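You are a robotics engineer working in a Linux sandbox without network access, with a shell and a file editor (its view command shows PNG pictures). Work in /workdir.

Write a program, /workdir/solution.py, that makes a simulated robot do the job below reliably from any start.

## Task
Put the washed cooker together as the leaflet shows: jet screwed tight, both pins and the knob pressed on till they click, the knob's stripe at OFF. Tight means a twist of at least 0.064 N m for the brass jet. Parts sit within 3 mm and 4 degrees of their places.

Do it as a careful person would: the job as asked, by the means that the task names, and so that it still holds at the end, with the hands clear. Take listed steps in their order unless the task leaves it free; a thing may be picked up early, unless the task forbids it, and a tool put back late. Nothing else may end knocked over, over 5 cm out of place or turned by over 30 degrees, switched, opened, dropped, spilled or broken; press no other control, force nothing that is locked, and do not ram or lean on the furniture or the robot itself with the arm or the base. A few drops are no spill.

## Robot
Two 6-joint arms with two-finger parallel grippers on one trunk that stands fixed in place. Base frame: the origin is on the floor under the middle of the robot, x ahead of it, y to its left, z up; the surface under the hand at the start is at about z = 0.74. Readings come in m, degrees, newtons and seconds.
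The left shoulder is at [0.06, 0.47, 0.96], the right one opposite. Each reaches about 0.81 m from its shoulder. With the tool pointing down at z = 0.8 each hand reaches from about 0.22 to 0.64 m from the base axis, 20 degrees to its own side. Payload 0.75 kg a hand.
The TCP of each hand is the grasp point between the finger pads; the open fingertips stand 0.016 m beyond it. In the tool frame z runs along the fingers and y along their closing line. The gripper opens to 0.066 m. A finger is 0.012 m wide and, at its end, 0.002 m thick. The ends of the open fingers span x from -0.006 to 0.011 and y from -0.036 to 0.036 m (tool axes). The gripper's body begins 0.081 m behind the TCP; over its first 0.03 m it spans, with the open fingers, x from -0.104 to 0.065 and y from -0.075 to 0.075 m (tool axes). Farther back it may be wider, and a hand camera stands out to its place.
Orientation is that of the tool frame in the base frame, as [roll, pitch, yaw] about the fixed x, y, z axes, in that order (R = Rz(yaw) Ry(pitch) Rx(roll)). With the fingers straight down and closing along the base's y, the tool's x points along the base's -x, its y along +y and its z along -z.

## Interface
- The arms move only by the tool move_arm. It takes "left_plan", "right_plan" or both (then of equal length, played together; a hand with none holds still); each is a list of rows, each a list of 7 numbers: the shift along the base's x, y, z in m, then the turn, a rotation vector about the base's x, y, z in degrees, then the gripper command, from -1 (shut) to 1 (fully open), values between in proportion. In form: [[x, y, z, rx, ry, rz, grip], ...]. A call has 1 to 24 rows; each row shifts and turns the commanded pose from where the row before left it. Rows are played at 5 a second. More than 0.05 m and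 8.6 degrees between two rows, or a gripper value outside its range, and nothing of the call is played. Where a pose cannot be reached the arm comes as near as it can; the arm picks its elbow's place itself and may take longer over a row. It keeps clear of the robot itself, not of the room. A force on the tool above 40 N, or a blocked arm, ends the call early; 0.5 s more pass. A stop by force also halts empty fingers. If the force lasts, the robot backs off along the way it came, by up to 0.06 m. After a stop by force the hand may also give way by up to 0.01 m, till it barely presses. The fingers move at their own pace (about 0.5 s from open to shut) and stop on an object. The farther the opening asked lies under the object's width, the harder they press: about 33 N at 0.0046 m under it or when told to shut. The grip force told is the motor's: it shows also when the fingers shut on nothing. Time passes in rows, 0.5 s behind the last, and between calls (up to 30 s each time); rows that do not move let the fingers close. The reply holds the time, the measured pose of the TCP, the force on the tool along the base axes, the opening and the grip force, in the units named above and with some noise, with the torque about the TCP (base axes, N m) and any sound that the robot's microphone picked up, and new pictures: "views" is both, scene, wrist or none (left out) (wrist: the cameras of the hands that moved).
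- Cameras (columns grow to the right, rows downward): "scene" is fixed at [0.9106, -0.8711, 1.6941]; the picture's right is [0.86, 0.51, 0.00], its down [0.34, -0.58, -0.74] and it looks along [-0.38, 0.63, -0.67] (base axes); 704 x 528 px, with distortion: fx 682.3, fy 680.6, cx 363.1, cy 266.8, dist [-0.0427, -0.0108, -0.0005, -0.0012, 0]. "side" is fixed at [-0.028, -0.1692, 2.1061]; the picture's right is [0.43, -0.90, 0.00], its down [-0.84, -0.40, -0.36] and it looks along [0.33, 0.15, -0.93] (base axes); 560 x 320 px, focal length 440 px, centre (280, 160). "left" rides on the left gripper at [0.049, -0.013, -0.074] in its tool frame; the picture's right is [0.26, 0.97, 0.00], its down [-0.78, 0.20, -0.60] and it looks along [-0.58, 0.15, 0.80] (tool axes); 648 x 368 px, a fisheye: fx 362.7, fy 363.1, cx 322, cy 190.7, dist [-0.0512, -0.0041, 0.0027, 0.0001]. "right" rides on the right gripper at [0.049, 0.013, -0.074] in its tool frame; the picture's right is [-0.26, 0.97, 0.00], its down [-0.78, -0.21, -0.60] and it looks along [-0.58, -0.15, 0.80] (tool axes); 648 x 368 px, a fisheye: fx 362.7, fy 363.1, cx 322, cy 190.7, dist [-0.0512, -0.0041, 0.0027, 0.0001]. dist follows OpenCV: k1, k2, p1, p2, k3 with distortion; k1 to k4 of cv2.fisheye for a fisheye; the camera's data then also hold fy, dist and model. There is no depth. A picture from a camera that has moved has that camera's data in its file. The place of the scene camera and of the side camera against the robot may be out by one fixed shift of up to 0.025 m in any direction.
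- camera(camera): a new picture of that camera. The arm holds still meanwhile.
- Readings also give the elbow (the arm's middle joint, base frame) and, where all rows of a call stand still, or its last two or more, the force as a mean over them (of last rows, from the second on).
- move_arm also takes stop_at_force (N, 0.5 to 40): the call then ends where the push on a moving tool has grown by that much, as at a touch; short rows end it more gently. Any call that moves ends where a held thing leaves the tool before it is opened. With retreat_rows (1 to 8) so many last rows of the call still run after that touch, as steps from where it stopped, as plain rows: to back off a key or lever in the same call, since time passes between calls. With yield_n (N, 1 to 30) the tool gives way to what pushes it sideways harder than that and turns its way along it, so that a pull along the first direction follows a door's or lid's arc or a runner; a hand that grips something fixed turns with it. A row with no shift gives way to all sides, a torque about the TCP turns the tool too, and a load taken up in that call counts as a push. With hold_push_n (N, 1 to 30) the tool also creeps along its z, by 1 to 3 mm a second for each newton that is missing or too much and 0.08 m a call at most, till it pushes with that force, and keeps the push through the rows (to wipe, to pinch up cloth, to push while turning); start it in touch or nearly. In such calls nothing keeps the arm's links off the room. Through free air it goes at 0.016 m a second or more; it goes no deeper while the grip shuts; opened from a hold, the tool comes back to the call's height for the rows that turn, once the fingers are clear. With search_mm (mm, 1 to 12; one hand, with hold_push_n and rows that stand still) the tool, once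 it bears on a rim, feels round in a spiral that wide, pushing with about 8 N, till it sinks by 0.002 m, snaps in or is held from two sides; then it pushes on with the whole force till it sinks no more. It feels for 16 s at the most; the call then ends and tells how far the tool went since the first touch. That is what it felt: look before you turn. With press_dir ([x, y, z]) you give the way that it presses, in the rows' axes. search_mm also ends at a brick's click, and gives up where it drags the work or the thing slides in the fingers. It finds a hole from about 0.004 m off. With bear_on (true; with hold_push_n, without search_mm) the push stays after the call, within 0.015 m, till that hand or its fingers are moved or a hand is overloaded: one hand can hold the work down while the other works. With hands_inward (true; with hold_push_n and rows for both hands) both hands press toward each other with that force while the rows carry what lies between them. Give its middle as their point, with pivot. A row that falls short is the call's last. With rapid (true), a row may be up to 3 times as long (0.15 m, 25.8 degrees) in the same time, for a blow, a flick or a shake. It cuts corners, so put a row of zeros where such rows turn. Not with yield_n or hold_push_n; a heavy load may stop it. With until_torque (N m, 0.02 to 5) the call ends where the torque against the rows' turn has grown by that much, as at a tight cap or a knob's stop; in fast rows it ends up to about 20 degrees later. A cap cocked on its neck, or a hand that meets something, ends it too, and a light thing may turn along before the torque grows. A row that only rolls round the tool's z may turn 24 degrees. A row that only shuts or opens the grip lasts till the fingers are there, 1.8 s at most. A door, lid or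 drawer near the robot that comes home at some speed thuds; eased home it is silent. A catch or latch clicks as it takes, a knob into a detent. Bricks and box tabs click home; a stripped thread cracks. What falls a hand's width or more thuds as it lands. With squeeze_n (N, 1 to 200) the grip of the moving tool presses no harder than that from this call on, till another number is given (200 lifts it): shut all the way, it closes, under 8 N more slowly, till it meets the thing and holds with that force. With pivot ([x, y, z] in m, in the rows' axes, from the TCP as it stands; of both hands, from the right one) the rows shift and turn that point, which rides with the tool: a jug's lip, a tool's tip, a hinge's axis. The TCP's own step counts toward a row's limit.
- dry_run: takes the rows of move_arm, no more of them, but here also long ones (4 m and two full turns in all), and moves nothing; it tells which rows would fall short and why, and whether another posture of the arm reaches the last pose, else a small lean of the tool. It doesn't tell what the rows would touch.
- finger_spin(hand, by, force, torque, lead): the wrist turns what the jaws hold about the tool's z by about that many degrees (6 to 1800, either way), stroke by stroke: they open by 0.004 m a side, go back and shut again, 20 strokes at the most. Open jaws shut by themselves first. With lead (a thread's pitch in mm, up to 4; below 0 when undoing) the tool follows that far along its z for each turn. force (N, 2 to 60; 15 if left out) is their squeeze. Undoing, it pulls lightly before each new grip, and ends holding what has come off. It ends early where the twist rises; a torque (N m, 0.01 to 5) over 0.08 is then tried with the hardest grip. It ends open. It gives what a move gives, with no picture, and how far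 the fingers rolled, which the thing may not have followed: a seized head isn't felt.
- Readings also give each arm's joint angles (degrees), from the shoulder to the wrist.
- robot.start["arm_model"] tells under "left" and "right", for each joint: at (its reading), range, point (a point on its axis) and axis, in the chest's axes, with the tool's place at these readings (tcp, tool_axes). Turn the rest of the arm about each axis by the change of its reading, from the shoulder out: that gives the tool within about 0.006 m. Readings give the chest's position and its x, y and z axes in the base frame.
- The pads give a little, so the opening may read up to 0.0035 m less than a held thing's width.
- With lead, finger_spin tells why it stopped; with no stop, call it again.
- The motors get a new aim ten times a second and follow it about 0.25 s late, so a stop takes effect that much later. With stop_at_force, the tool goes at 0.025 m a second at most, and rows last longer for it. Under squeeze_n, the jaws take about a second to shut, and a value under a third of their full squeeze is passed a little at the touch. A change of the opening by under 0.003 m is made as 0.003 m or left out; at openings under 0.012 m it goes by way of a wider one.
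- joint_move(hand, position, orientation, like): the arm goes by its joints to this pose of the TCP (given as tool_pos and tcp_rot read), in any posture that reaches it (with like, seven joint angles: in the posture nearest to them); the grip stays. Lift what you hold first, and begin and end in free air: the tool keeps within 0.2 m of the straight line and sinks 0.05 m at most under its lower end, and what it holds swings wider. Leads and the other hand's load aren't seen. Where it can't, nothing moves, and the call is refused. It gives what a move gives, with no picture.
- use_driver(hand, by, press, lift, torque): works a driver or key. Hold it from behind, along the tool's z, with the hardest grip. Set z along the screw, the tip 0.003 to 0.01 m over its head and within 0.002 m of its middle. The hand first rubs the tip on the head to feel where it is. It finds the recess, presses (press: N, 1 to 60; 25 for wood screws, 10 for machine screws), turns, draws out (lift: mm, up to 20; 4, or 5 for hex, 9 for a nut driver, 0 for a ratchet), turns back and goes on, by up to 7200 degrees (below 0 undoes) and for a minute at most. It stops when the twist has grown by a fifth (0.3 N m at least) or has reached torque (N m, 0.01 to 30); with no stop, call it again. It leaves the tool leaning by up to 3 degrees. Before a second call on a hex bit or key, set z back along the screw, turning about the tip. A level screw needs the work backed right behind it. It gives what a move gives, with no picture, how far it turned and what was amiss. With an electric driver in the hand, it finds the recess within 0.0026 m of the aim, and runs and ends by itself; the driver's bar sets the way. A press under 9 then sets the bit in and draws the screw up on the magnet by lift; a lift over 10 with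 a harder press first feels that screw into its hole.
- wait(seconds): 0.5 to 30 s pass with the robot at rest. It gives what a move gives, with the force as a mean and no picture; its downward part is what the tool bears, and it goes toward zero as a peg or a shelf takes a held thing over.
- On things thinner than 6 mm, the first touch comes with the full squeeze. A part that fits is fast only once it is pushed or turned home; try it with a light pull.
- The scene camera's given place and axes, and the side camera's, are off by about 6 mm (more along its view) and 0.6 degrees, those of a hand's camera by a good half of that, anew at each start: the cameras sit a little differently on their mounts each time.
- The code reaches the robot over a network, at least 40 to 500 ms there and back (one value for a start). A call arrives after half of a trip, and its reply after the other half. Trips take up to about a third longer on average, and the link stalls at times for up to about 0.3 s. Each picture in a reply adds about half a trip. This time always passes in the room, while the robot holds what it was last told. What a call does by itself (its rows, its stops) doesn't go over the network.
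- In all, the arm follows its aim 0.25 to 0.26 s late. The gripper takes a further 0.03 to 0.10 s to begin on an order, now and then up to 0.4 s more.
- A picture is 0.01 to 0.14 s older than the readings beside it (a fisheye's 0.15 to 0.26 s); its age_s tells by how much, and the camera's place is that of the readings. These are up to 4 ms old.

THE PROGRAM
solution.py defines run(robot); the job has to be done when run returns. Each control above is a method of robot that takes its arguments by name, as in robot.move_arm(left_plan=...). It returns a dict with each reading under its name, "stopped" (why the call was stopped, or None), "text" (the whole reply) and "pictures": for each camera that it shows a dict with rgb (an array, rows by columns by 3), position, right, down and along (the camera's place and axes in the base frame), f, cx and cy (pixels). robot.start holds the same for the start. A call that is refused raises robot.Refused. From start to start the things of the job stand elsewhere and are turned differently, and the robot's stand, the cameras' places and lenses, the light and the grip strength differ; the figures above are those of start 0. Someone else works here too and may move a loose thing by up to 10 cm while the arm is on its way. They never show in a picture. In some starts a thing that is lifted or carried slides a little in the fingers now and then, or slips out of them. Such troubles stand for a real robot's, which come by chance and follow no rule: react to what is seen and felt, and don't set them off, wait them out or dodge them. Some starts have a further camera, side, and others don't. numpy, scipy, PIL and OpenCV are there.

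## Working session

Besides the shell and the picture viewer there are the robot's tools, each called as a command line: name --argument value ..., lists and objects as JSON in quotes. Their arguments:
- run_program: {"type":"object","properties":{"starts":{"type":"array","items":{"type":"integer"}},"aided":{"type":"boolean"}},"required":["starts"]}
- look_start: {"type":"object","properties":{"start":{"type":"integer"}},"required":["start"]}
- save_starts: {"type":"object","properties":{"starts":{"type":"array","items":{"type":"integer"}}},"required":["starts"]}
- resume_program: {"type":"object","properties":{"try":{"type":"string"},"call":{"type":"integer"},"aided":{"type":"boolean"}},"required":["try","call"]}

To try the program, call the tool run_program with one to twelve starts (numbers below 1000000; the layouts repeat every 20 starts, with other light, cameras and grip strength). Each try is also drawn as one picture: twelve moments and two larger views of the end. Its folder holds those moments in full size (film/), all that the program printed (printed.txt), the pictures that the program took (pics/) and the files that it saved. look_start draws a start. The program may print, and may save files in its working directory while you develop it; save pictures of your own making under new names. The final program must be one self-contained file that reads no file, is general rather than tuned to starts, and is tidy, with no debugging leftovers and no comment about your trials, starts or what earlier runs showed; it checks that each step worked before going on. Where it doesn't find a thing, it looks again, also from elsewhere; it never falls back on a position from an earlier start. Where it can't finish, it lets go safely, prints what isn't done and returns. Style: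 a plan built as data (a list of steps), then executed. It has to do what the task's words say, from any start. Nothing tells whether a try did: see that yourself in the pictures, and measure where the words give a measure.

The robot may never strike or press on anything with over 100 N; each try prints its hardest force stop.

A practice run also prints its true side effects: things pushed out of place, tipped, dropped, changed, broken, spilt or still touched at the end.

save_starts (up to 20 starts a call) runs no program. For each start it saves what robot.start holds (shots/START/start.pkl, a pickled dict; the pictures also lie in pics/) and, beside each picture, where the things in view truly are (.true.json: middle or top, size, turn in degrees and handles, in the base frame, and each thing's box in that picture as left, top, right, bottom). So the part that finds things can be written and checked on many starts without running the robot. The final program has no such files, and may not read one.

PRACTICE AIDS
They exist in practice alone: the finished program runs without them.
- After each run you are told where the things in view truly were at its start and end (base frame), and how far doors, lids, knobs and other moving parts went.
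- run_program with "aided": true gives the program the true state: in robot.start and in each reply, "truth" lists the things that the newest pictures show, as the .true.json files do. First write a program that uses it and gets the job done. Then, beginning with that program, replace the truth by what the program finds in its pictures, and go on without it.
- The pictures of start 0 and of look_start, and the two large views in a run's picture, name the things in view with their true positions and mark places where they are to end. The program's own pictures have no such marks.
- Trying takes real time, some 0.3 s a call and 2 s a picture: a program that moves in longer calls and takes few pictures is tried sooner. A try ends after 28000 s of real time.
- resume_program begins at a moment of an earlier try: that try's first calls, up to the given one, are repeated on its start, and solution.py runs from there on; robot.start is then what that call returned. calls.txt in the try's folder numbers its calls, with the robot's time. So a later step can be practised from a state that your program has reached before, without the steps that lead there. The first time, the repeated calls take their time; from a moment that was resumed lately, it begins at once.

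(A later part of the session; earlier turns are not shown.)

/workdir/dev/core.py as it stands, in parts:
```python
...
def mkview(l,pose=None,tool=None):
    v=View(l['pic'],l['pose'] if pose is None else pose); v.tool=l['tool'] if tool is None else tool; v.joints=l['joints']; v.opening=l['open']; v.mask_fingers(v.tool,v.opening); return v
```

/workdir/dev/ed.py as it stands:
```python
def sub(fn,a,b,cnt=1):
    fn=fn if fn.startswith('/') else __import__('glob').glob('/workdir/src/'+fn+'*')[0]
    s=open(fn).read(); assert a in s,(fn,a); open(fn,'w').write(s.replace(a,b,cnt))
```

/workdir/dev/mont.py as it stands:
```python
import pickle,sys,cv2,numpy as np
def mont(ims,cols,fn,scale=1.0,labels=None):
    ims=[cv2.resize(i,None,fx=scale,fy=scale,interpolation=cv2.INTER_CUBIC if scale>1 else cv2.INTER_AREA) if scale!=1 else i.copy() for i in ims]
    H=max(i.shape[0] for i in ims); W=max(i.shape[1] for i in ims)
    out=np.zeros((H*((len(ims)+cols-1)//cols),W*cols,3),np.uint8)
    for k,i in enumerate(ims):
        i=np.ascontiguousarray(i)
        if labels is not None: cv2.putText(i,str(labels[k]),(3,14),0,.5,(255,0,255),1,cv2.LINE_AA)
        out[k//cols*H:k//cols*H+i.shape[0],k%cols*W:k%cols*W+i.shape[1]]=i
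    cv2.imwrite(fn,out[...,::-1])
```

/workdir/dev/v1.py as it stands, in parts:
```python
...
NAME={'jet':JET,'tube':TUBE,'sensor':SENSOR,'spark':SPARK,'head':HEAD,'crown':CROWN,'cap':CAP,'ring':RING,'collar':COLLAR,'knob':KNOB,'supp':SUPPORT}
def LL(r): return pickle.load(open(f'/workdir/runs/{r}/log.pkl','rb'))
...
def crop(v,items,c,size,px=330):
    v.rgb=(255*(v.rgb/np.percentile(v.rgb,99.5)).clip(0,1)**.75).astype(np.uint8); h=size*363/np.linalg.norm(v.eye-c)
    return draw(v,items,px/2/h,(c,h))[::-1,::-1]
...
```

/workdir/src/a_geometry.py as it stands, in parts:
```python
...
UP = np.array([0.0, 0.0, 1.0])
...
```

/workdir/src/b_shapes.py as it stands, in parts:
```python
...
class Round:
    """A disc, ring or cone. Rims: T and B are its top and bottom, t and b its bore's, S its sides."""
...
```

```bash
cd /workdir; sed -n '/STEP jet/,/STEP head/p' runs/031_start0/log.txt | cut -c1-230
```

```text
[89] STEP jet 148s
[92]   found right [ 559.9 -366.2  744.6] T-err [ 0.5 -1.5  0.6] yaw 0 Ttilt 0 looks 1
[92]   pick lean 39 azimuth -30 radial 12 facing 48 radial 48
[98]   settle 5 [ 0.4 -0.7 -0.2  0.   0.  -0.1]
[105]   sink [-0.2 -1.5 -0.7  0.1  0.1 -0.2] F [-5.8, -3.4, 3.1] 114/0.78 195/0.81
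[112]   held [ 0.2 -0.2 -0.5  0.1 -0.  -0.6] 68/0.70 1 open 13.9 T-err [-0.8 -0.1  2.5] yaw -0 Ttilt 0
[115]   held [0.1 0.  0.  0.2 0.2 0.2] 62/0.64 1 open 13.7 T-err [-0.4 -0.7  0.1] yaw -0 Ttilt 0
[115]   see_cooker True [-0.4 -0.5  0.   0.   0.   0. ] 267/0.71
[118]   settle 3 [ 0.   0.5  0.7 -0.2 -0.1  0.2]
[119]   dab at [0.  0.  6.6] -> [ 0.2 -0.1 -3.6] T-seat [0.3 0.3 3. ] yaw -99 Ttilt 0
[128]   twist 10 False [14.1 14.1 14.1 14.  14.  14.  14. ] T [-8 10  8  6  9  6 13] turned -74.0 T-seat [0.3 0.3 3. ] yaw 154 Ttilt 0
[136]   twist 10 False [13.9 14.  14.  14.  14.  14.  14. ] T [12  9  7  5  7  5 13] turned -61.0 T-seat [0.3 0.3 3. ] yaw 93 Ttilt 0
[144]   twist 10 False [14. 14. 14. 14. 14. 14. 14.] T [-2  9  7  1  9 10 14] turned -59.0 T-seat [0.3 0.3 2. ] yaw 34 Ttilt 0
[152]   twist 10 False [13.9 14.  14.  14.  14.  14.  14. ] T [ 9 13  5 10  7 10 10] turned -61.0 T-seat [0.3 0.3 2. ] yaw -27 Ttilt 0
[160]   twist 10 False [14.  14.1 14.  14.  14.  14.  14. ] T [15  6  7 -2  9 12  8] turned -60.0 T-seat [0.3 0.3 2. ] yaw -87 Ttilt 0
[168]   twist 10 False [14. 14. 14. 14. 14. 14. 14.] T [10  9  7 -1  9  6 12] turned -60.0 T-seat [0.3 0.3 2. ] yaw -147 Ttilt 0
[176]   twist 10 False [14.  14.  14.  14.1 14.  14.  14.1] T [-10   8  12   3  10  11  13] turned -59.0 T-seat [0.3 0.3 2. ] yaw 154 Ttilt 0
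[184]   twist 10 False [13.9 14.  14.  14.  14.  14.  14. ] T [12  7 11  3  8  7 11] turned -62.0 T-seat [0.3 0.3 2. ] yaw 92 Ttilt 0
[192]   twist 10 False [14. 14. 14. 14. 14. 14. 14.] T [ 9  9  6  5 12  9 13] turned -60.0 T-seat [0.3 0.3 1. ] yaw 32 Ttilt 0
[200]   twist 10 False [13.9 14.  13.9 13.9 13.9 13.9 13.9] T [-1  9  8  5  6 10 11] turned -59.0 T-seat [0.3 0.3 1. ] yaw -27 Ttilt 0
[208]   twist 10 False [13.9 14.1 14.  14.  14.  14.  14. ] T [ 5 11  8 -1  6 10 12] turned -59.0 T-seat [0.3 0.3 1. ] yaw -86 Ttilt 0
[216]   twist 10 False [13.9 13.9 13.9 13.7 12.7 12.6 12.5] T [-2 11  7  2  8 10 11] turned -46.0 T-seat [0.3 0.3 1. ] yaw -132 Ttilt 0
[224]   twist 10 False [13.4 13.4 13.4 13.4 13.3 12.3 12.3] T [ 1 11  9  4  0  5  6] turned -62.0 T-seat [0.3 0.3 1. ] yaw 166 Ttilt 0
[232]   twist 10 False [13.9 13.9 13.9 13.9 13.9 13.9 13.9] T [-5 12  9  6  5 11  8] turned -70.0 T-seat [0.3 0.3 1. ] yaw 96 Ttilt 0
[240]   twist 10 False [13.9 13.9 13.9 13.9 13.9 13.9 13.9] T [ 6  9  8  6  4  6 10] turned -63.0 T-seat [0.3 0.3 0. ] yaw 33 Ttilt 0
[248]   twist 10 False [13.9 14.1 14.  13.9 13.9 13.9 13.9] T [ 0  9 10  6 10  9 11] turned -58.0 T-seat [0.3 0.3 0. ] yaw -25 Ttilt 0
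[256]   twist 10 False [13.9 13.9 13.9 13.9 13.9 13.9 13.9] T [ 4 12  8  4  3 11 21] turned -58.0 T-seat [0.3 0.3 0. ] yaw -83 Ttilt 0
[262]   twist 10 True [13.6 13.6 12.6 13.  13.7] T [ 6 10 10 11 14] turned -9.0 T-seat [0.3 0.3 0. ] yaw -92 Ttilt 0
[272]   twist 22 True [13.7 13.4 13.2 12.5 12.  12.  12.3 12.7 13.3] T [-2 11 12  0  9 16 24 21 20] turned -7.0 T-seat [0.3 0.3 0. ] yaw -99 Ttilt 0
[272]   before let go [-0.5 -0.1  5.4] push 0.0 T-seat [0.3 0.3 0. ] yaw -99 Ttilt 0
[275]   let go T-seat [0.3 0.3 0. ] yaw -99 Ttilt 0
[281]   inspect [ 0.3 -0.1  0.3] [-0.4 -1.  -0.8] 135/0.71 cooker 299/0.71 288/0. | T-seat [0.3 0.3 0. ] yaw -99 Ttilt 0
[281] STEP tube 615s
[284]   found right [ 640.6 -365.4  744.4] T-err [ 1.2 -1.3  0.4] Ttilt 0 looks 1
[284]   pick lean 33 azimuth 24 radial 10 facing 46 radial 48
[287]   settle 2 [-0.6 -0.  -0.   0.1  0.1 -0.1]
[293]   sink [ 0.6 -1.6 -0.1 -0.2  0.  -0. ] F [-9.9, -1.8, 2.3] 137/0.67 197/0.57
[300]   held [-0.6 -0.3 -0.  -0.1  1.   0.2] 129/0.76 1 open 23.5 T-err [ 0.4 -0.3  2.9] Ttilt 0
[303]   held [ 0.2 -0.2 -0.2  0.1  0.5 -0.3] 115/0.67 1 open 23.5 T-err [ 0.7  0.2 -0.5] Ttilt 0
[303]   see_cooker True [ 0.2  0.5  0.   0.   0.  -0. ] 243/0.69
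[305]   settle 2 [-0.1 -0.4 -1.  -0.1  0.3 -0.1]
[313]   sink [ 1.3  0.5  0.8  0.3 -0.2 -0.2] F [-1.0, 0.4, 3.4] T-seat [0.3 0.3 0.9] yaw 28 Ttilt 1
[313]   before let go [ 1.4 -0.6  0.8] push 0.0 T-seat [0.3 0.3 0.9] yaw 28 Ttilt 1
[316]   let go T-seat [ 0.3  1.3 -0.1] yaw 28 Ttilt 0
[322]   inspect [-0.1  0.5  0.2] [-0.2 -0.2  0. ] 251/0.79 cooker 265/0.72 249/0. | T-seat [ 0.3  1.3 -0.1] yaw 28 Ttilt 0
[322] STEP sensor 688s
[326]   find_cooker left [-0.1  0.2  0.   0.   0.   0.1]
[329]   found left [400.1 258.1 748.6] T-err [ 1.2 -0.1 -0.4] Ttilt 0 looks 1
[329]   pick lean 18 azimuth -60 radial -32 facing -53 radial -50
[332]   settle 2 [-0.2 -0.  -1.1  0.  -0.3  0.1]
[340]   sink [ 0.3 -0.4  0.3  0.  -0.5 -0.3] F [-2.2, 0.7, 3.8] 56/0.80 94/0.78
[347]   held [-1.   0.1 -0.2 -0.2 -0.   0.2] 21/0.72 1 open 7.6 T-err [ 0.5 -0.3  0.5] Ttilt 0
[350]   held [-0.1  0.1  0.2  0.   0.  -0. ] 19/0.65 1 open 7.6 T-err [ 0.1 -0.   0.6] Ttilt 1
[350]   see_cooker True [ 0.8  0.1  0.   0.   0.  -0. ] 344/0.67
[354]   settle 4 [ 0.2  0.7 -0.3 -0.1 -0.  -0.1]
[356]   dab at [-15.3   2.3  -1.4] -> [0.4 0.6 1.8] T-seat [-8.5 12.9 -0.5] yaw 179 Ttilt 6
[358]   dab at [0. 0. 7.] -> [-0.6  0.2 -3.4] T-seat [-0.9  2.3  4.5] yaw 178 Ttilt 7
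[360]   dab at [ 0.2 -0.1  7. ] -> [ 0.9  0.2 -1.8] T-seat [0.2 0.3 6.5] yaw 178 Ttilt 1
[362]   dab at [-0.2 -0.1  7. ] -> [ 2.2 -0.  -1.6] T-seat [0.2 0.3 6.5] yaw 178 Ttilt 2
[364]   dab at [-0.5 -0.1  7. ] -> [ 0.7  0.1 -2.5] T-seat [-0.8  1.3  5.5] yaw 178 Ttilt 3
[367]    HEARD snap
[367]   before let go [ 0.3  0.  -0.8] push -9.0 T-seat [-0.8  1.3 -0.5] yaw 178 Ttilt 4
[370]   let go T-seat [-0.8  1.3 -0.5] yaw 178 Ttilt 4
[376]   inspect [-0.1  0.3  1.8] [-2.4 -2.7  0. ] 73/0.64 cooker 333/0.66 312/0. | T-seat [-0.8  1.3 -0.5] yaw 178 Ttilt 4
[376] STEP spark 810s
[379]   found left [399.1 218.6 748.7] T-err [-0.2  0.2 -0.3] Ttilt 0 looks 1
[379]   pick lean 6 azimuth -36 radial -37 facing -41 radial -45
[383]   settle 3 [ 0.2 -0.5 -0.5  0.  -0.  -0.1]
[391]   sink [ 0.1  0.5  1.   0.   0.  -0.3] F [-3.8, 4.1, 3.4] 62/0.82 102/0.79
[398]   held [-0.5 -0.1 -0.8  0.   0.2 -0. ] 18/0.51 6/0.21 3/0.14 28 open 9.0 T-err [-2.3  0.8  1.9] Ttilt 1
[401]   held [-0.4 -0.1  0.5  0.2 -0.  -0.1] 18/0.50 7/0.33 6/0.22 28 open 9.0 T-err [-1.4  0.3  1.1] Ttilt 1
[401]   see_cooker True [-0.6  0.4  0.   0.   0.  -0.1] 164/0.62
[405]   settle 4 [-0.7 -0.5  0.  -0.1 -0.4  0.1]
[407]   dab at [  1.3 -15.4  -1.4] -> [0.4 0.6 0.6] T-seat [ -8.  -12.   -0.5] yaw -172 Ttilt 1
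[409]   dab at [0. 0. 7.] -> [ 0.6 -0.2 -1.7] T-seat [ 0.4 -0.6  5.5] yaw -172 Ttilt 2
[411]   dab at [-0.2  0.5  7. ] -> [-0.1 -0.8 -2.2] T-seat [0.3 0.4 6.5] yaw -172 Ttilt 1
[413]   dab at [-0.2  0.8  7. ] -> [ 0.4 -1.1 -2.4] T-seat [0.3 0.4 6.5] yaw -172 Ttilt 1
[415]   dab at [-0.4  1.1  7. ] -> [ 0.4 -1.3 -2.1] T-seat [0.3 0.4 6.5] yaw -172 Ttilt 1
[417]   dab at [-0.5  1.4  7. ] -> [ 0.8 -1.6 -2.8] T-seat [0.3 0.4 5.5] yaw -172 Ttilt 2
[419]   dab at [-0.7  1.7  7. ] -> [ 1.3 -1.7 -3.2] T-seat [0.3 0.4 5.5] yaw -172 Ttilt 2
[421]   dab at [-1.   1.9  7. ] -> [ 0.9 -2.1 -2.2] T-seat [0.3 0.4 7.5] yaw -172 Ttilt 0
[423]   dab at [-1.1  2.2  7. ] -> [ 0.9 -2.6 -3.3] T-seat [0.3 0.4 6.5] yaw -172 Ttilt 0
[425]   dab at [-1.1  2.6  7. ] -> [ 0.7 -2.7 -2.6] T-seat [0.3 0.4 7.5] yaw -172 Ttilt 0
[429]    HEARD snap
[429]   before let go [-0.5 -0.4 -2.5] push -12.0 T-seat [0.3 0.4 0.5] yaw -172 Ttilt 1
[432]   let go T-seat [0.3 0.4 0.5] yaw -172 Ttilt 1
[438]   inspect [ 0.6 -0.2  0.2] [-0.4 -0.2 -0. ] 80/0.66 cooker 350/0.64 294/0. | T-seat [0.3 0.4 0.5] yaw -172 Ttilt 1
[438] STEP head 986s
```

```bash
cd /workdir; sed -n '/STEP jet/,$p' runs/031_start10/log.txt | cut -c1-230 | head -60; ls runs/031_start0 runs/031_start0/pics | head -40
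```

```text
[86] STEP jet 147s
[89]   found right [ 452.1 -384.4  743.3] T-err [ 1.  -1.4 -0.7] yaw -1 Ttilt 0 looks 1
[89]   pick lean 15 azimuth -30 radial 12 facing 53 radial 53
[92]   settle 2 [-0.6  0.1 -1.3 -0.2 -0.3  0. ]
[98]   sink [-0.6 -0.2 -0.6  0.  -0.2 -0.3] F [-3.8, -0.7, 3.1] 113/0.82 158/0.68
[105]   held [-0.8 -0.3  0.6  0.   0.2 -0.2] 64/0.73 1 open 14.0 T-err [-0.4 -1.6  1.5] yaw -0 Ttilt 0
[108]   held [ 0.1  0.  -0.2 -0.   0.1  0.1] 60/0.69 1 open 14.0 T-err [-0.  -0.2  0.5] yaw -0 Ttilt 1
[108]   see_cooker True [ 0.1 -0.2  0.   0.   0.   0.1] 225/0.75
[111]   settle 3 [-0.8 -0.2 -1.3 -0.2 -0.1  0.1]
[112]   dab at [0.  0.  6.6] -> [ 2.8 -0.2 -0.1] T-seat [2.4 2.1 6. ] yaw -98 Ttilt 1
[114]   dab at [0.  0.  6.6] -> [ 2.2 -0.6 -0.9] T-seat [2.4 2.1 4. ] yaw -98 Ttilt 9
[116]   dab at [-0.2 -0.   6.6] -> [ 0.1 -0.4 -6.1] T-seat [0.3 0.1 3. ] yaw 175 Ttilt 0
[125]   twist 10 False [14. 14. 14. 14. 14. 14. 14.] T [ 7 10  6  8  5  7  7] turned -67.0 T-seat [0.3 0.1 3. ] yaw 75 Ttilt 0
[133]   twist 10 False [14. 14. 14. 14. 14. 14. 14.] T [6 5 6 5 7 4 9] turned -66.0 T-seat [0.3 0.1 3. ] yaw 9 Ttilt 0
[141]   twist 10 False [14. 14. 14. 14. 14. 14. 14.] T [-8  8  6  8  7  8  7] turned -66.0 T-seat [0.3 0.1 2. ] yaw -57 Ttilt 0
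[149]   twist 10 False [14.  14.2 14.2 14.2 14.  14.  14. ] T [-12   7  10   6   9  10   7] turned -59.0 T-seat [0.3 0.1 2. ] yaw -116 Ttilt 0
[157]   twist 10 False [14. 14. 14. 14. 14. 14. 14.] T [ 6  8  2  5  9  5 10] turned -63.0 T-seat [0.3 0.1 2. ] yaw -179 Ttilt 0
[165]   twist 10 False [14.2 14.  14.  14.  14.  14.  14. ] T [-10   6  12   6   8   9   4] turned -60.0 T-seat [0.3 0.1 2. ] yaw 121 Ttilt 0
[173]   twist 10 False [14.2 14.  14.  14.  14.  14.  14. ] T [-2 10  6  8  1  8  4] turned -58.0 T-seat [0.3 0.1 2. ] yaw 63 Ttilt 0
[181]   twist 10 False [14. 14. 14. 14. 14. 14. 14.] T [-5 10  6  7  7 11  9] turned -61.0 T-seat [0.3 0.1 2. ] yaw 2 Ttilt 0
[189]   twist 10 False [14.2 14.  14.  14.  14.  14.  14. ] T [3 7 5 8 7 5 9] turned -60.0 T-seat [0.3 0.1 1. ] yaw -58 Ttilt 0
[197]   twist 10 False [14. 14. 14. 14. 14. 14. 14.] T [-11   8   6   4  11   8   5] turned -61.0 T-seat [0.3 0.1 1. ] yaw -119 Ttilt 0
[205]   twist 10 False [14.2 14.  14.  14.2 14.  14.  14. ] T [-7  9  1  7 10 13  7] turned -57.0 T-seat [0.3 0.1 1. ] yaw -176 Ttilt 0
[213]   twist 10 False [14. 14. 14. 14. 14. 14. 14.] T [-12   9   7   8  10   5   8] turned -63.0 T-seat [0.3 0.1 1. ] yaw 121 Ttilt 0
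[221]   twist 10 False [14.2 14.  14.  14.  14.  14.  14. ] T [-8  1  6 10  8  7  2] turned -59.0 T-seat [0.3 0.1 1. ] yaw 62 Ttilt 0
[229]   twist 10 False [14. 14. 14. 14. 14. 14. 14.] T [5 8 8 2 5 8 7] turned -61.0 T-seat [0.3 0.1 1. ] yaw 1 Ttilt 0
[237]   twist 10 False [14.2 14.  14.  14.  14.  14.  14. ] T [-10   6   9   5   9   9   6] turned -59.0 T-seat [0.3 0.1 0. ] yaw -58 Ttilt 0
[245]   twist 10 False [14. 14. 14. 14. 14. 14. 14.] T [-9  5  7 10  6 11 10] turned -60.0 T-seat [0.3 0.1 0. ] yaw -118 Ttilt 0
[253]   twist 10 False [14.2 14.  14.  14.  14.  14.  14. ] T [-4  8  7  3 10 11 16] turned -51.0 T-seat [0.3 0.1 0. ] yaw -169 Ttilt 0
[261]   twist 10 False [14.  14.  14.  14.  14.4 14.  14. ] T [-6 11 10 13  6 11 17] turned -3.0 T-seat [0.3 0.1 0. ] yaw -172 Ttilt 0
[269]   twist 10 False [14.  14.  14.  14.  14.4 14.  14. ] T [-9 13  8 13 10  6 14] turned -1.0 T-seat [0.3 0.1 0. ] yaw -173 Ttilt 0
[277]   twist 10 False [14.  14.  14.  14.  14.4 14.  14. ] T [ 7 12 10 14 11  9  6] turned 0.0 T-seat [0.3 0.1 0. ] yaw -173 Ttilt 0
[285]   twist 10 False [14.  14.  14.  14.  14.4 14.2 14. ] T [-8 12 11  9 10  9 13] turned 0.0 T-seat [0.3 0.1 0. ] yaw -173 Ttilt 0
[293]   twist 10 False [14.  14.  14.  14.  14.4 14.  14. ] T [-6 12  8 14 11  6 16] turned 0.0 T-seat [0.3 0.1 0. ] yaw -173 Ttilt 0
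[301]   twist 10 False [14.  14.  14.  14.  14.4 14.2 14. ] T [-11  13  15  14  11   8  11] turned 0.0 T-seat [0.3 0.1 0. ] yaw -173 Ttilt 0
[309]   twist 10 False [14.  14.  14.  14.  14.  14.2 14. ] T [-9 12 10  8  7  5 17] turned -5.0 T-seat [0.3 0.1 0. ] yaw -178 Ttilt 0
[317]   twist 10 False [14.  14.  14.  14.  14.  12.6 13. ] T [ 3 14 15 12 14  7 19] turned -7.0 T-seat [0.3 0.1 0. ] yaw 175 Ttilt 0
[325]   twist 10 False [14.4 14.  14.  14.  14.  14.4 14. ] T [-6  9 14 12 12 11  2] turned 0.0 T-seat [0.3 0.1 0. ] yaw 175 Ttilt 0
[333]   twist 10 False [14.4 14.  14.  14.  14.  14.4 14.2] T [-4 10 12  6 10  9 10] turned 0.0 T-seat [0.3 0.1 0. ] yaw 175 Ttilt 0
[341]   twist 10 False [14.4 14.  14.  14.  14.  14.2 14.2] T [-6 12 15 11 12 13  7] turned 0.0 T-seat [0.3 0.1 0. ] yaw 175 Ttilt 0
[349]   twist 10 False [14.4 14.  14.  14.  14.  14.2 14.2] T [ 4  8 14 13 12 11  8] turned 0.0 T-seat [0.3 0.1 0. ] yaw 175 Ttilt 0
[357]   twist 10 False [14.4 14.  14.  14.  14.  14.2 14.2] T [ 6  7 13 12 12 11 10] turned 0.0 T-seat [0.3 0.1 0. ] yaw 175 Ttilt 0
[365]   twist 10 False [14.2 13.8 14.  14.  14.  12.8 12.8] T [-13   5  11  12  13   6  19] turned 0.0 T-seat [0.3 0.1 0. ] yaw 175 Ttilt 0
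[373]   twist 10 False [14.4 14.  14.  14.  14.  14.2 14.2] T [-9 12 14  8 10 11 13] turned 0.0 T-seat [0.3 0.1 0. ] yaw 175 Ttilt 0
[381]   twist 10 False [14.4 14.  14.  14.  14.  14.4 14.2] T [ 0 10 12  9 14 13 10] turned 0.0 T-seat [0.3 0.1 0. ] yaw 175 Ttilt 0
[389]   twist 10 False [14.4 14.  14.  14.  14.  14.2 14.2] T [-6  9 13 10 13 12 12] turned 0.0 T-seat [0.3 0.1 0. ] yaw 175 Ttilt 0
[397]   twist 10 False [14.4 14.  14.  14.  14.  14.2 14.2] T [-9  8 10 10 12  9  5] turned 0.0 T-seat [0.3 0.1 0. ] yaw 175 Ttilt 0
[405]   twist 10 False [14.4 14.  14.  14.  14.  14.2 14.2] T [-3  7 12 10 15 15  8] turned 0.0 T-seat [0.3 0.1 0. ] yaw 175 Ttilt 0
[413]   twist 10 False [14.4 14.  14.  14.  14.  14.2 14.2] T [-9  7 13 13 10  8 11] turned 0.0 T-seat [0.3 0.1 0. ] yaw 175 Ttilt 0
[417]   twist 10 True [12.6 13.2 14. ] T [ 2 20 11] turned 0.0 T-seat [0.3 0.1 0. ] yaw 175 Ttilt 0
[430]   twist 22 False [13.8 13.8 13.6 13.6 13.6 13.6 13.6 13.6 13.6 13.8 14.  13.8] T [-4 13 14 18 21 22 19 21 18 20 15 13] turned 0.0 T-seat [0.3 0.1 0. ] yaw 175 Ttilt 0
[438]   twist 10 False [14.4 14.  14.  14.  14.  14.4 14.2] T [ 5 11 12 11 10 11  9] turned 0.0 T-seat [0.3 0.1 0. ] yaw 175 Ttilt 0
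[446]   twist 10 False [14.4 14.  14.  14.  14.  14.2 14.2] T [-10  11  13   7  12  12  12] turned 0.0 T-seat [0.3 0.1 0. ] yaw 175 Ttilt 0
[446]   RECOVER <run_path>.Setback: the jet does not get tight
[467]   found right [430.   30.1 808. ] T-err [-3.9 -3.4  8. ] yaw -5 Ttilt 0 looks 6
[467]   pick lean 15 azimuth 23 radial 53 facing 53 radial 53
[469]   settle 1 [-0.2  0.6  0.2 -0.   0.   0.2]
[478]   sink [ 0.7 -0.9  0.6  0.3 -0.  -0.3] F [0.9, -0.4, 2.2] 89/0.67 155/0.72
[485]   held [ 0.2 -0.2  3.8  0.2 -7.9 -0.3] 31/0.44 17/0.30 22/0.39 28 open 12.0 T-err [-7.9 -8.3  1.6] yaw -2 Ttilt 4
[485]   RECOVER <run_path>.Setback: the right arm cannot reach [0.4 0.  0.9]
runs/031_start0:
calls.txt
cp_cap.pkl
cp_collar.pkl
cp_crown.pkl
cp_head.pkl
cp_jet.pkl
cp_knob.pkl
cp_ring.pkl
cp_sensor.pkl
cp_spark.pkl
cp_supp.pkl
cp_tube.pkl
film
film.png
log.pkl
log.txt
pics
printed.txt
solution.py

runs/031_start0/pics:
000_left.json
000_left.png
000_right.json
000_right.png
000_scene.json
000_scene.png
000_side.json
000_side.png
007_left.json
007_left.png
010_left.json
010_left.png
013_left.json
013_left.png
017_left.json
017_left.png
020_left.json
020_left.png
```

```bash
cd /workdir; cat dev/v1.py dev/v2.py dev/models.py; cat dev/core.py | head -30
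```

```text
from core import *
NAME={'jet':JET,'tube':TUBE,'sensor':SENSOR,'spark':SPARK,'head':HEAD,'crown':CROWN,'cap':CAP,'ring':RING,'collar':COLLAR,'knob':KNOB,'supp':SUPPORT}
def LL(r): return pickle.load(open(f'/workdir/runs/{r}/log.pkl','rb'))
def seatview(l,part):
    """an inspection view, its pose corrected by the cooker"""
    v=mkview(l); model=COOKER+[s.moved(NAME[n].seat) for n in l['fitted'] if NAME[n] is not part for s in NAME[n].solids]; C=l['cooker']; P=C@frame(part.seat)
    v.blockers=[(part.solids,P)]; f=fit_shape([v],model,C,spread(3,3,.7,.2,.2,.7),CLOSE_SEARCH); v.pose=C@inverse(f.pose)@v.pose; v.blockers=[(model,C)]
    return v,P
def crop(v,items,c,size,px=330):
    v.rgb=(255*(v.rgb/np.percentile(v.rgb,99.5)).clip(0,1)**.75).astype(np.uint8); h=size*363/np.linalg.norm(v.eye-c)
    return draw(v,items,px/2/h,(c,h))[::-1,::-1]
if __name__=='__main__':
    L=LL(sys.argv[1]); ims=[]; lab=[]
    for n in sys.argv[2:]:
        part=NAME[n]; size=max(part.radius*1.25,part.height*.7)
        ls=[l for l in L if l['step']==n]
        for l in [l for l in ls if l['tag']=='inspect']:
            v,P=seatview(l,part); ims.append(crop(v,[(part.solids,P)],P[:3,3]+UP*part.height/2,size)); lab.append(n+' seat')
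        l=[l for l in ls if l['tag']=='pick'][0]; v=mkview(l); P=l['places'][n].copy(); ims.append(crop(v,[(part.solids,P)],P[:3,3]+UP*part.height/2,size)); lab.append(n+' hover')
        l=[l for l in ls if l['part']==n][1]; v=mkview(l); P=l['tool']@l['held']; ims.append(crop(v,[(part.solids,P)],P[:3,3]+UP*part.height/2,size)); lab.append(n+' held')
    mont(ims,4,'../tmp/a.png',1,labels=lab)
from rim2 import *
M={}; exec(open('models.py').read()); ims=[]
n=sys.argv[2]; part=NAME[n]; S=M.get(n,part.solids)
for vs,P,t in items_of(n,sys.argv[1].split(','))[2:]:
    P=fit_shape(vs,S,P,spread(2,2,.02,.02,.02,0)).pose
    for v in vs: ims.append(crop(v,[(S,P)],P[:3,3]+UP*part.height/2,part.radius*1.15,480))
mont(ims,3,'../tmp/a.png',1)
M['crown']=[Round(0.3, 2.9, 37.1, bore=25.2, colour=None, rims="TBb"), Round(2.9, 7.8, 37.1, 25, 28.6, colour="brass", rims="T"),
    Round(7.8, 19.6, 29, bore=24.9, colour=None, rims="TS"), Round(19.6, 21.1, 29, 24.8, 27.6, colour="brass", rims="Tt")]
import glob,sys,pickle
sys.path.insert(0,'/workdir/dev')
for _f in sorted(glob.glob('/workdir/src/*.py')): exec(compile(open(_f).read(),_f,'exec'))
from mont import mont
from lay import truth,short
np.set_printoptions(suppress=True,linewidth=200,precision=2)
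def dots(im,px,k,col=(255,0,0),r=.7):
    for p in px:
        if np.all(abs(p)<2000): cv2.circle(im,tuple(int(a) for a in ((p+.5)*k-.5)*16),int(16*r),col,-1,cv2.LINE_AA,4)
def draw(view,items,k=2,crop=None):
    im=cv2.resize(view.rgb,None,fx=k,fy=k,interpolation=cv2.INTER_CUBIC)
    for (solids,pose),col in zip(items,[(255,0,0),(0,255,0),(0,0,255),(255,0,255),(0,255,255)]*5):
        P=carry(pose,edges_of(solids)(view,pose)[0]); dots(im,view.project(P[view.sees(P)]),k,col)
    if crop is not None:
        c=(view.project(crop[0])*k).astype(int); h=int(crop[1]*k); im=np.pad(im,((h,h),(h,h),(0,0)))
        c=np.clip(c,0,[im.shape[1]-2*h,im.shape[0]-2*h]); im=im[c[1]:c[1]+2*h,c[0]:c[0]+2*h]
    return im
def told(pic): return frame(pic['position'],squared_up([pic[k] for k in ("right", "down", "along")]).T)
def true_cooker(t):
    P=upright([t['centre'][0],t['centre'][1],COOKER_TOP],t['yaw']+90); return P@frame([24.7*MM,0,0])
class FakeArm:
    def __init__(s,side,start=0):
        d=pickle.load(open(f'/workdir/shots/{start%20}/start.pkl','rb')); s.side=side
        s.chain=Chain(d['arm_model'][side],np.array(d['chest position'])); s.errors=np.zeros(15)
def load(run): 
    return pickle.load(open(glob.glob(f'/workdir/runs/{run}*/log.pkl')[0],'rb'))
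def mkview(l,pose=None,tool=None):
    v=View(l['pic'],l['pose'] if pose is None else pose); v.tool=l['tool'] if tool is None else tool; v.joints=l['joints']; v.opening=l['open']; v.mask_fingers(v.tool,v.opening); return v
```

```bash
cd /workdir/dev; cat > /tmp/e.py <<'EOF'
from ed import sub
sub('e_','''    Round(0, 1.6, 36.5, bore=24.4, colour=None, rims="Tb"), Round(1.6, 7.5, 36.5, 24.4, 28.1, colour="brass", rims="T"),
    Round(7.5, 19.8, 28.2, bore=24.3, colour=None, rims="TS"), Round(19.8, 20.6, 28.2, 24.3, 26.5, colour="brass", rims="t")],
    seat=(0, 0, 8.3), entry=13, width=56, tip=9)''','''    Round(0.5, 2.95, 37.2, bore=25, colour=None, rims="TBb"), Round(2.95, 8.3, 37.2, 25, 28.9, colour="brass", rims="T"),
    Round(8.3, 20.6, 29.05, bore=24.9, colour=None, rims="TS"), Round(20.6, 21.1, 29.05, 24.9, 28.5, colour="brass", rims="t")],
    seat=(0, 0, 8.3), entry=13, width=58, tip=9)''')
sub('e_','Round(12.4, 15, 29.5, top=27.4','Round(12.4, 15.4, 29.5, top=27.4')
sub('e_','Round(0.5, 10.3, 94.4, bore=89.2,','Round(0.5, 10.9, 93.9, bore=88.6,')
sub('e_','Round(0, 7.5, 2.5, colour=None, rims=""), Round(7.5, 23.1, 5.2','Round(0, 7.9, 2.5, colour=None, rims=""), Round(7.9, 23.1, 5.2')
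sub('e_','period=60, turns=range(30, 360, 60), swing=33','period=60, turns=range(0, 360, 60), swing=36')
EOF
python3 /tmp/e.py 2>&1 || PYTHONPATH=. python3 /tmp/e.py
cat > /tmp/v.py <<'EOF'
from v1 import *
L=LL('031_start0'); ims=[];lab=[]
for n in ('sensor','spark'):
    part=NAME[n]
    for l in [l for l in L if l['step']==n and l['part']==n]:
        v=mkview(l); P=l['tool']@l['held']; c=P[:3,3]+UP*part.height/2
        ims.append(crop(v,[],c,.024,480)); lab.append(n+' raw')
    v=mkview(l); v.rgb=(v.rgb*(0.55+0.45*v.free[...,None])).astype(np.uint8); v.free[:]=1; ims.append(crop(v,[(part.solids,P)],c,.024,480)); lab.append('mask+model')
mont(ims,3,'../tmp/a.png',1,labels=lab)
EOF
PYTHONPATH=. python3 /tmp/v.py
```

```text
Traceback (most recent call last):
  File "/tmp/e.py", line 1, in <module>
    from ed import sub
ModuleNotFoundError: No module named 'ed'Traceback (most recent call last):
  File "/tmp/v.py", line 1, in <module>
    from v1 import *
  File "/workdir/dev/v1.py", line 1, in <module>
    from core import *
  File "/workdir/dev/core.py", line 3, in <module>
    for _f in sorted(glob.glob('/workdir/src/*.py')): exec(compile(open(_f).read(),_f,'exec'))
                                                      ~~~~^^^^^^^^^^^^^^^^^^^^^^^^^^^^^^^^^^^^
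  File "/workdir/src/a_geometry.py", line 3, in <module>
    import cv2
ModuleNotFoundError: No module named 'cv2'
```

View /workdir/tmp/a.png

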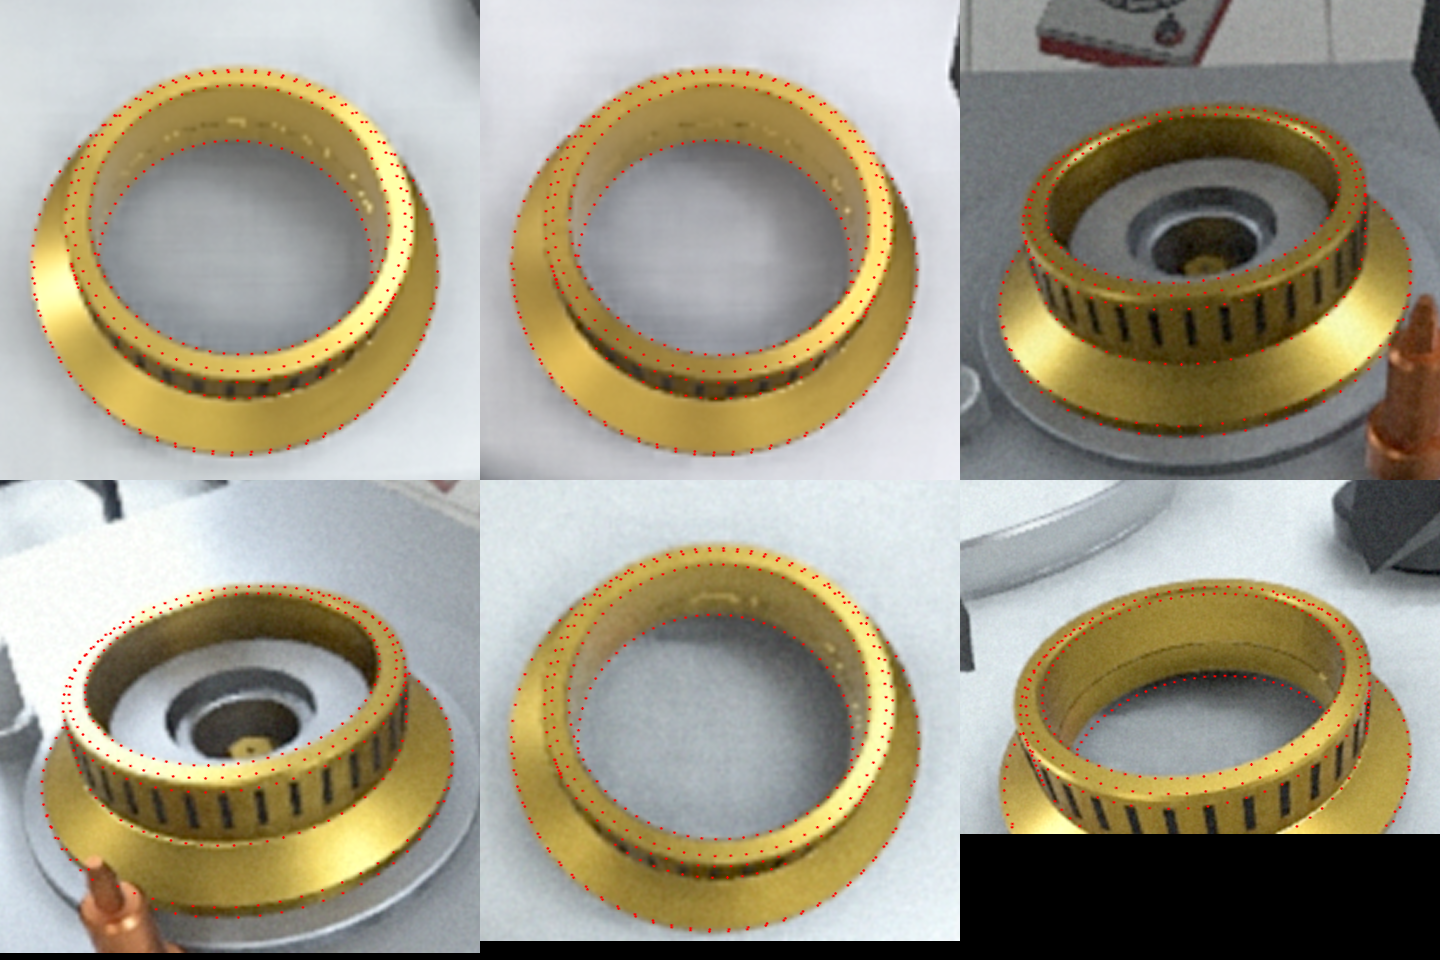

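```bash
cd /workdir/dev; grep -c "37.2" ../src/e_parts.py; python3 - < /tmp/v.py
```

```text
1
```

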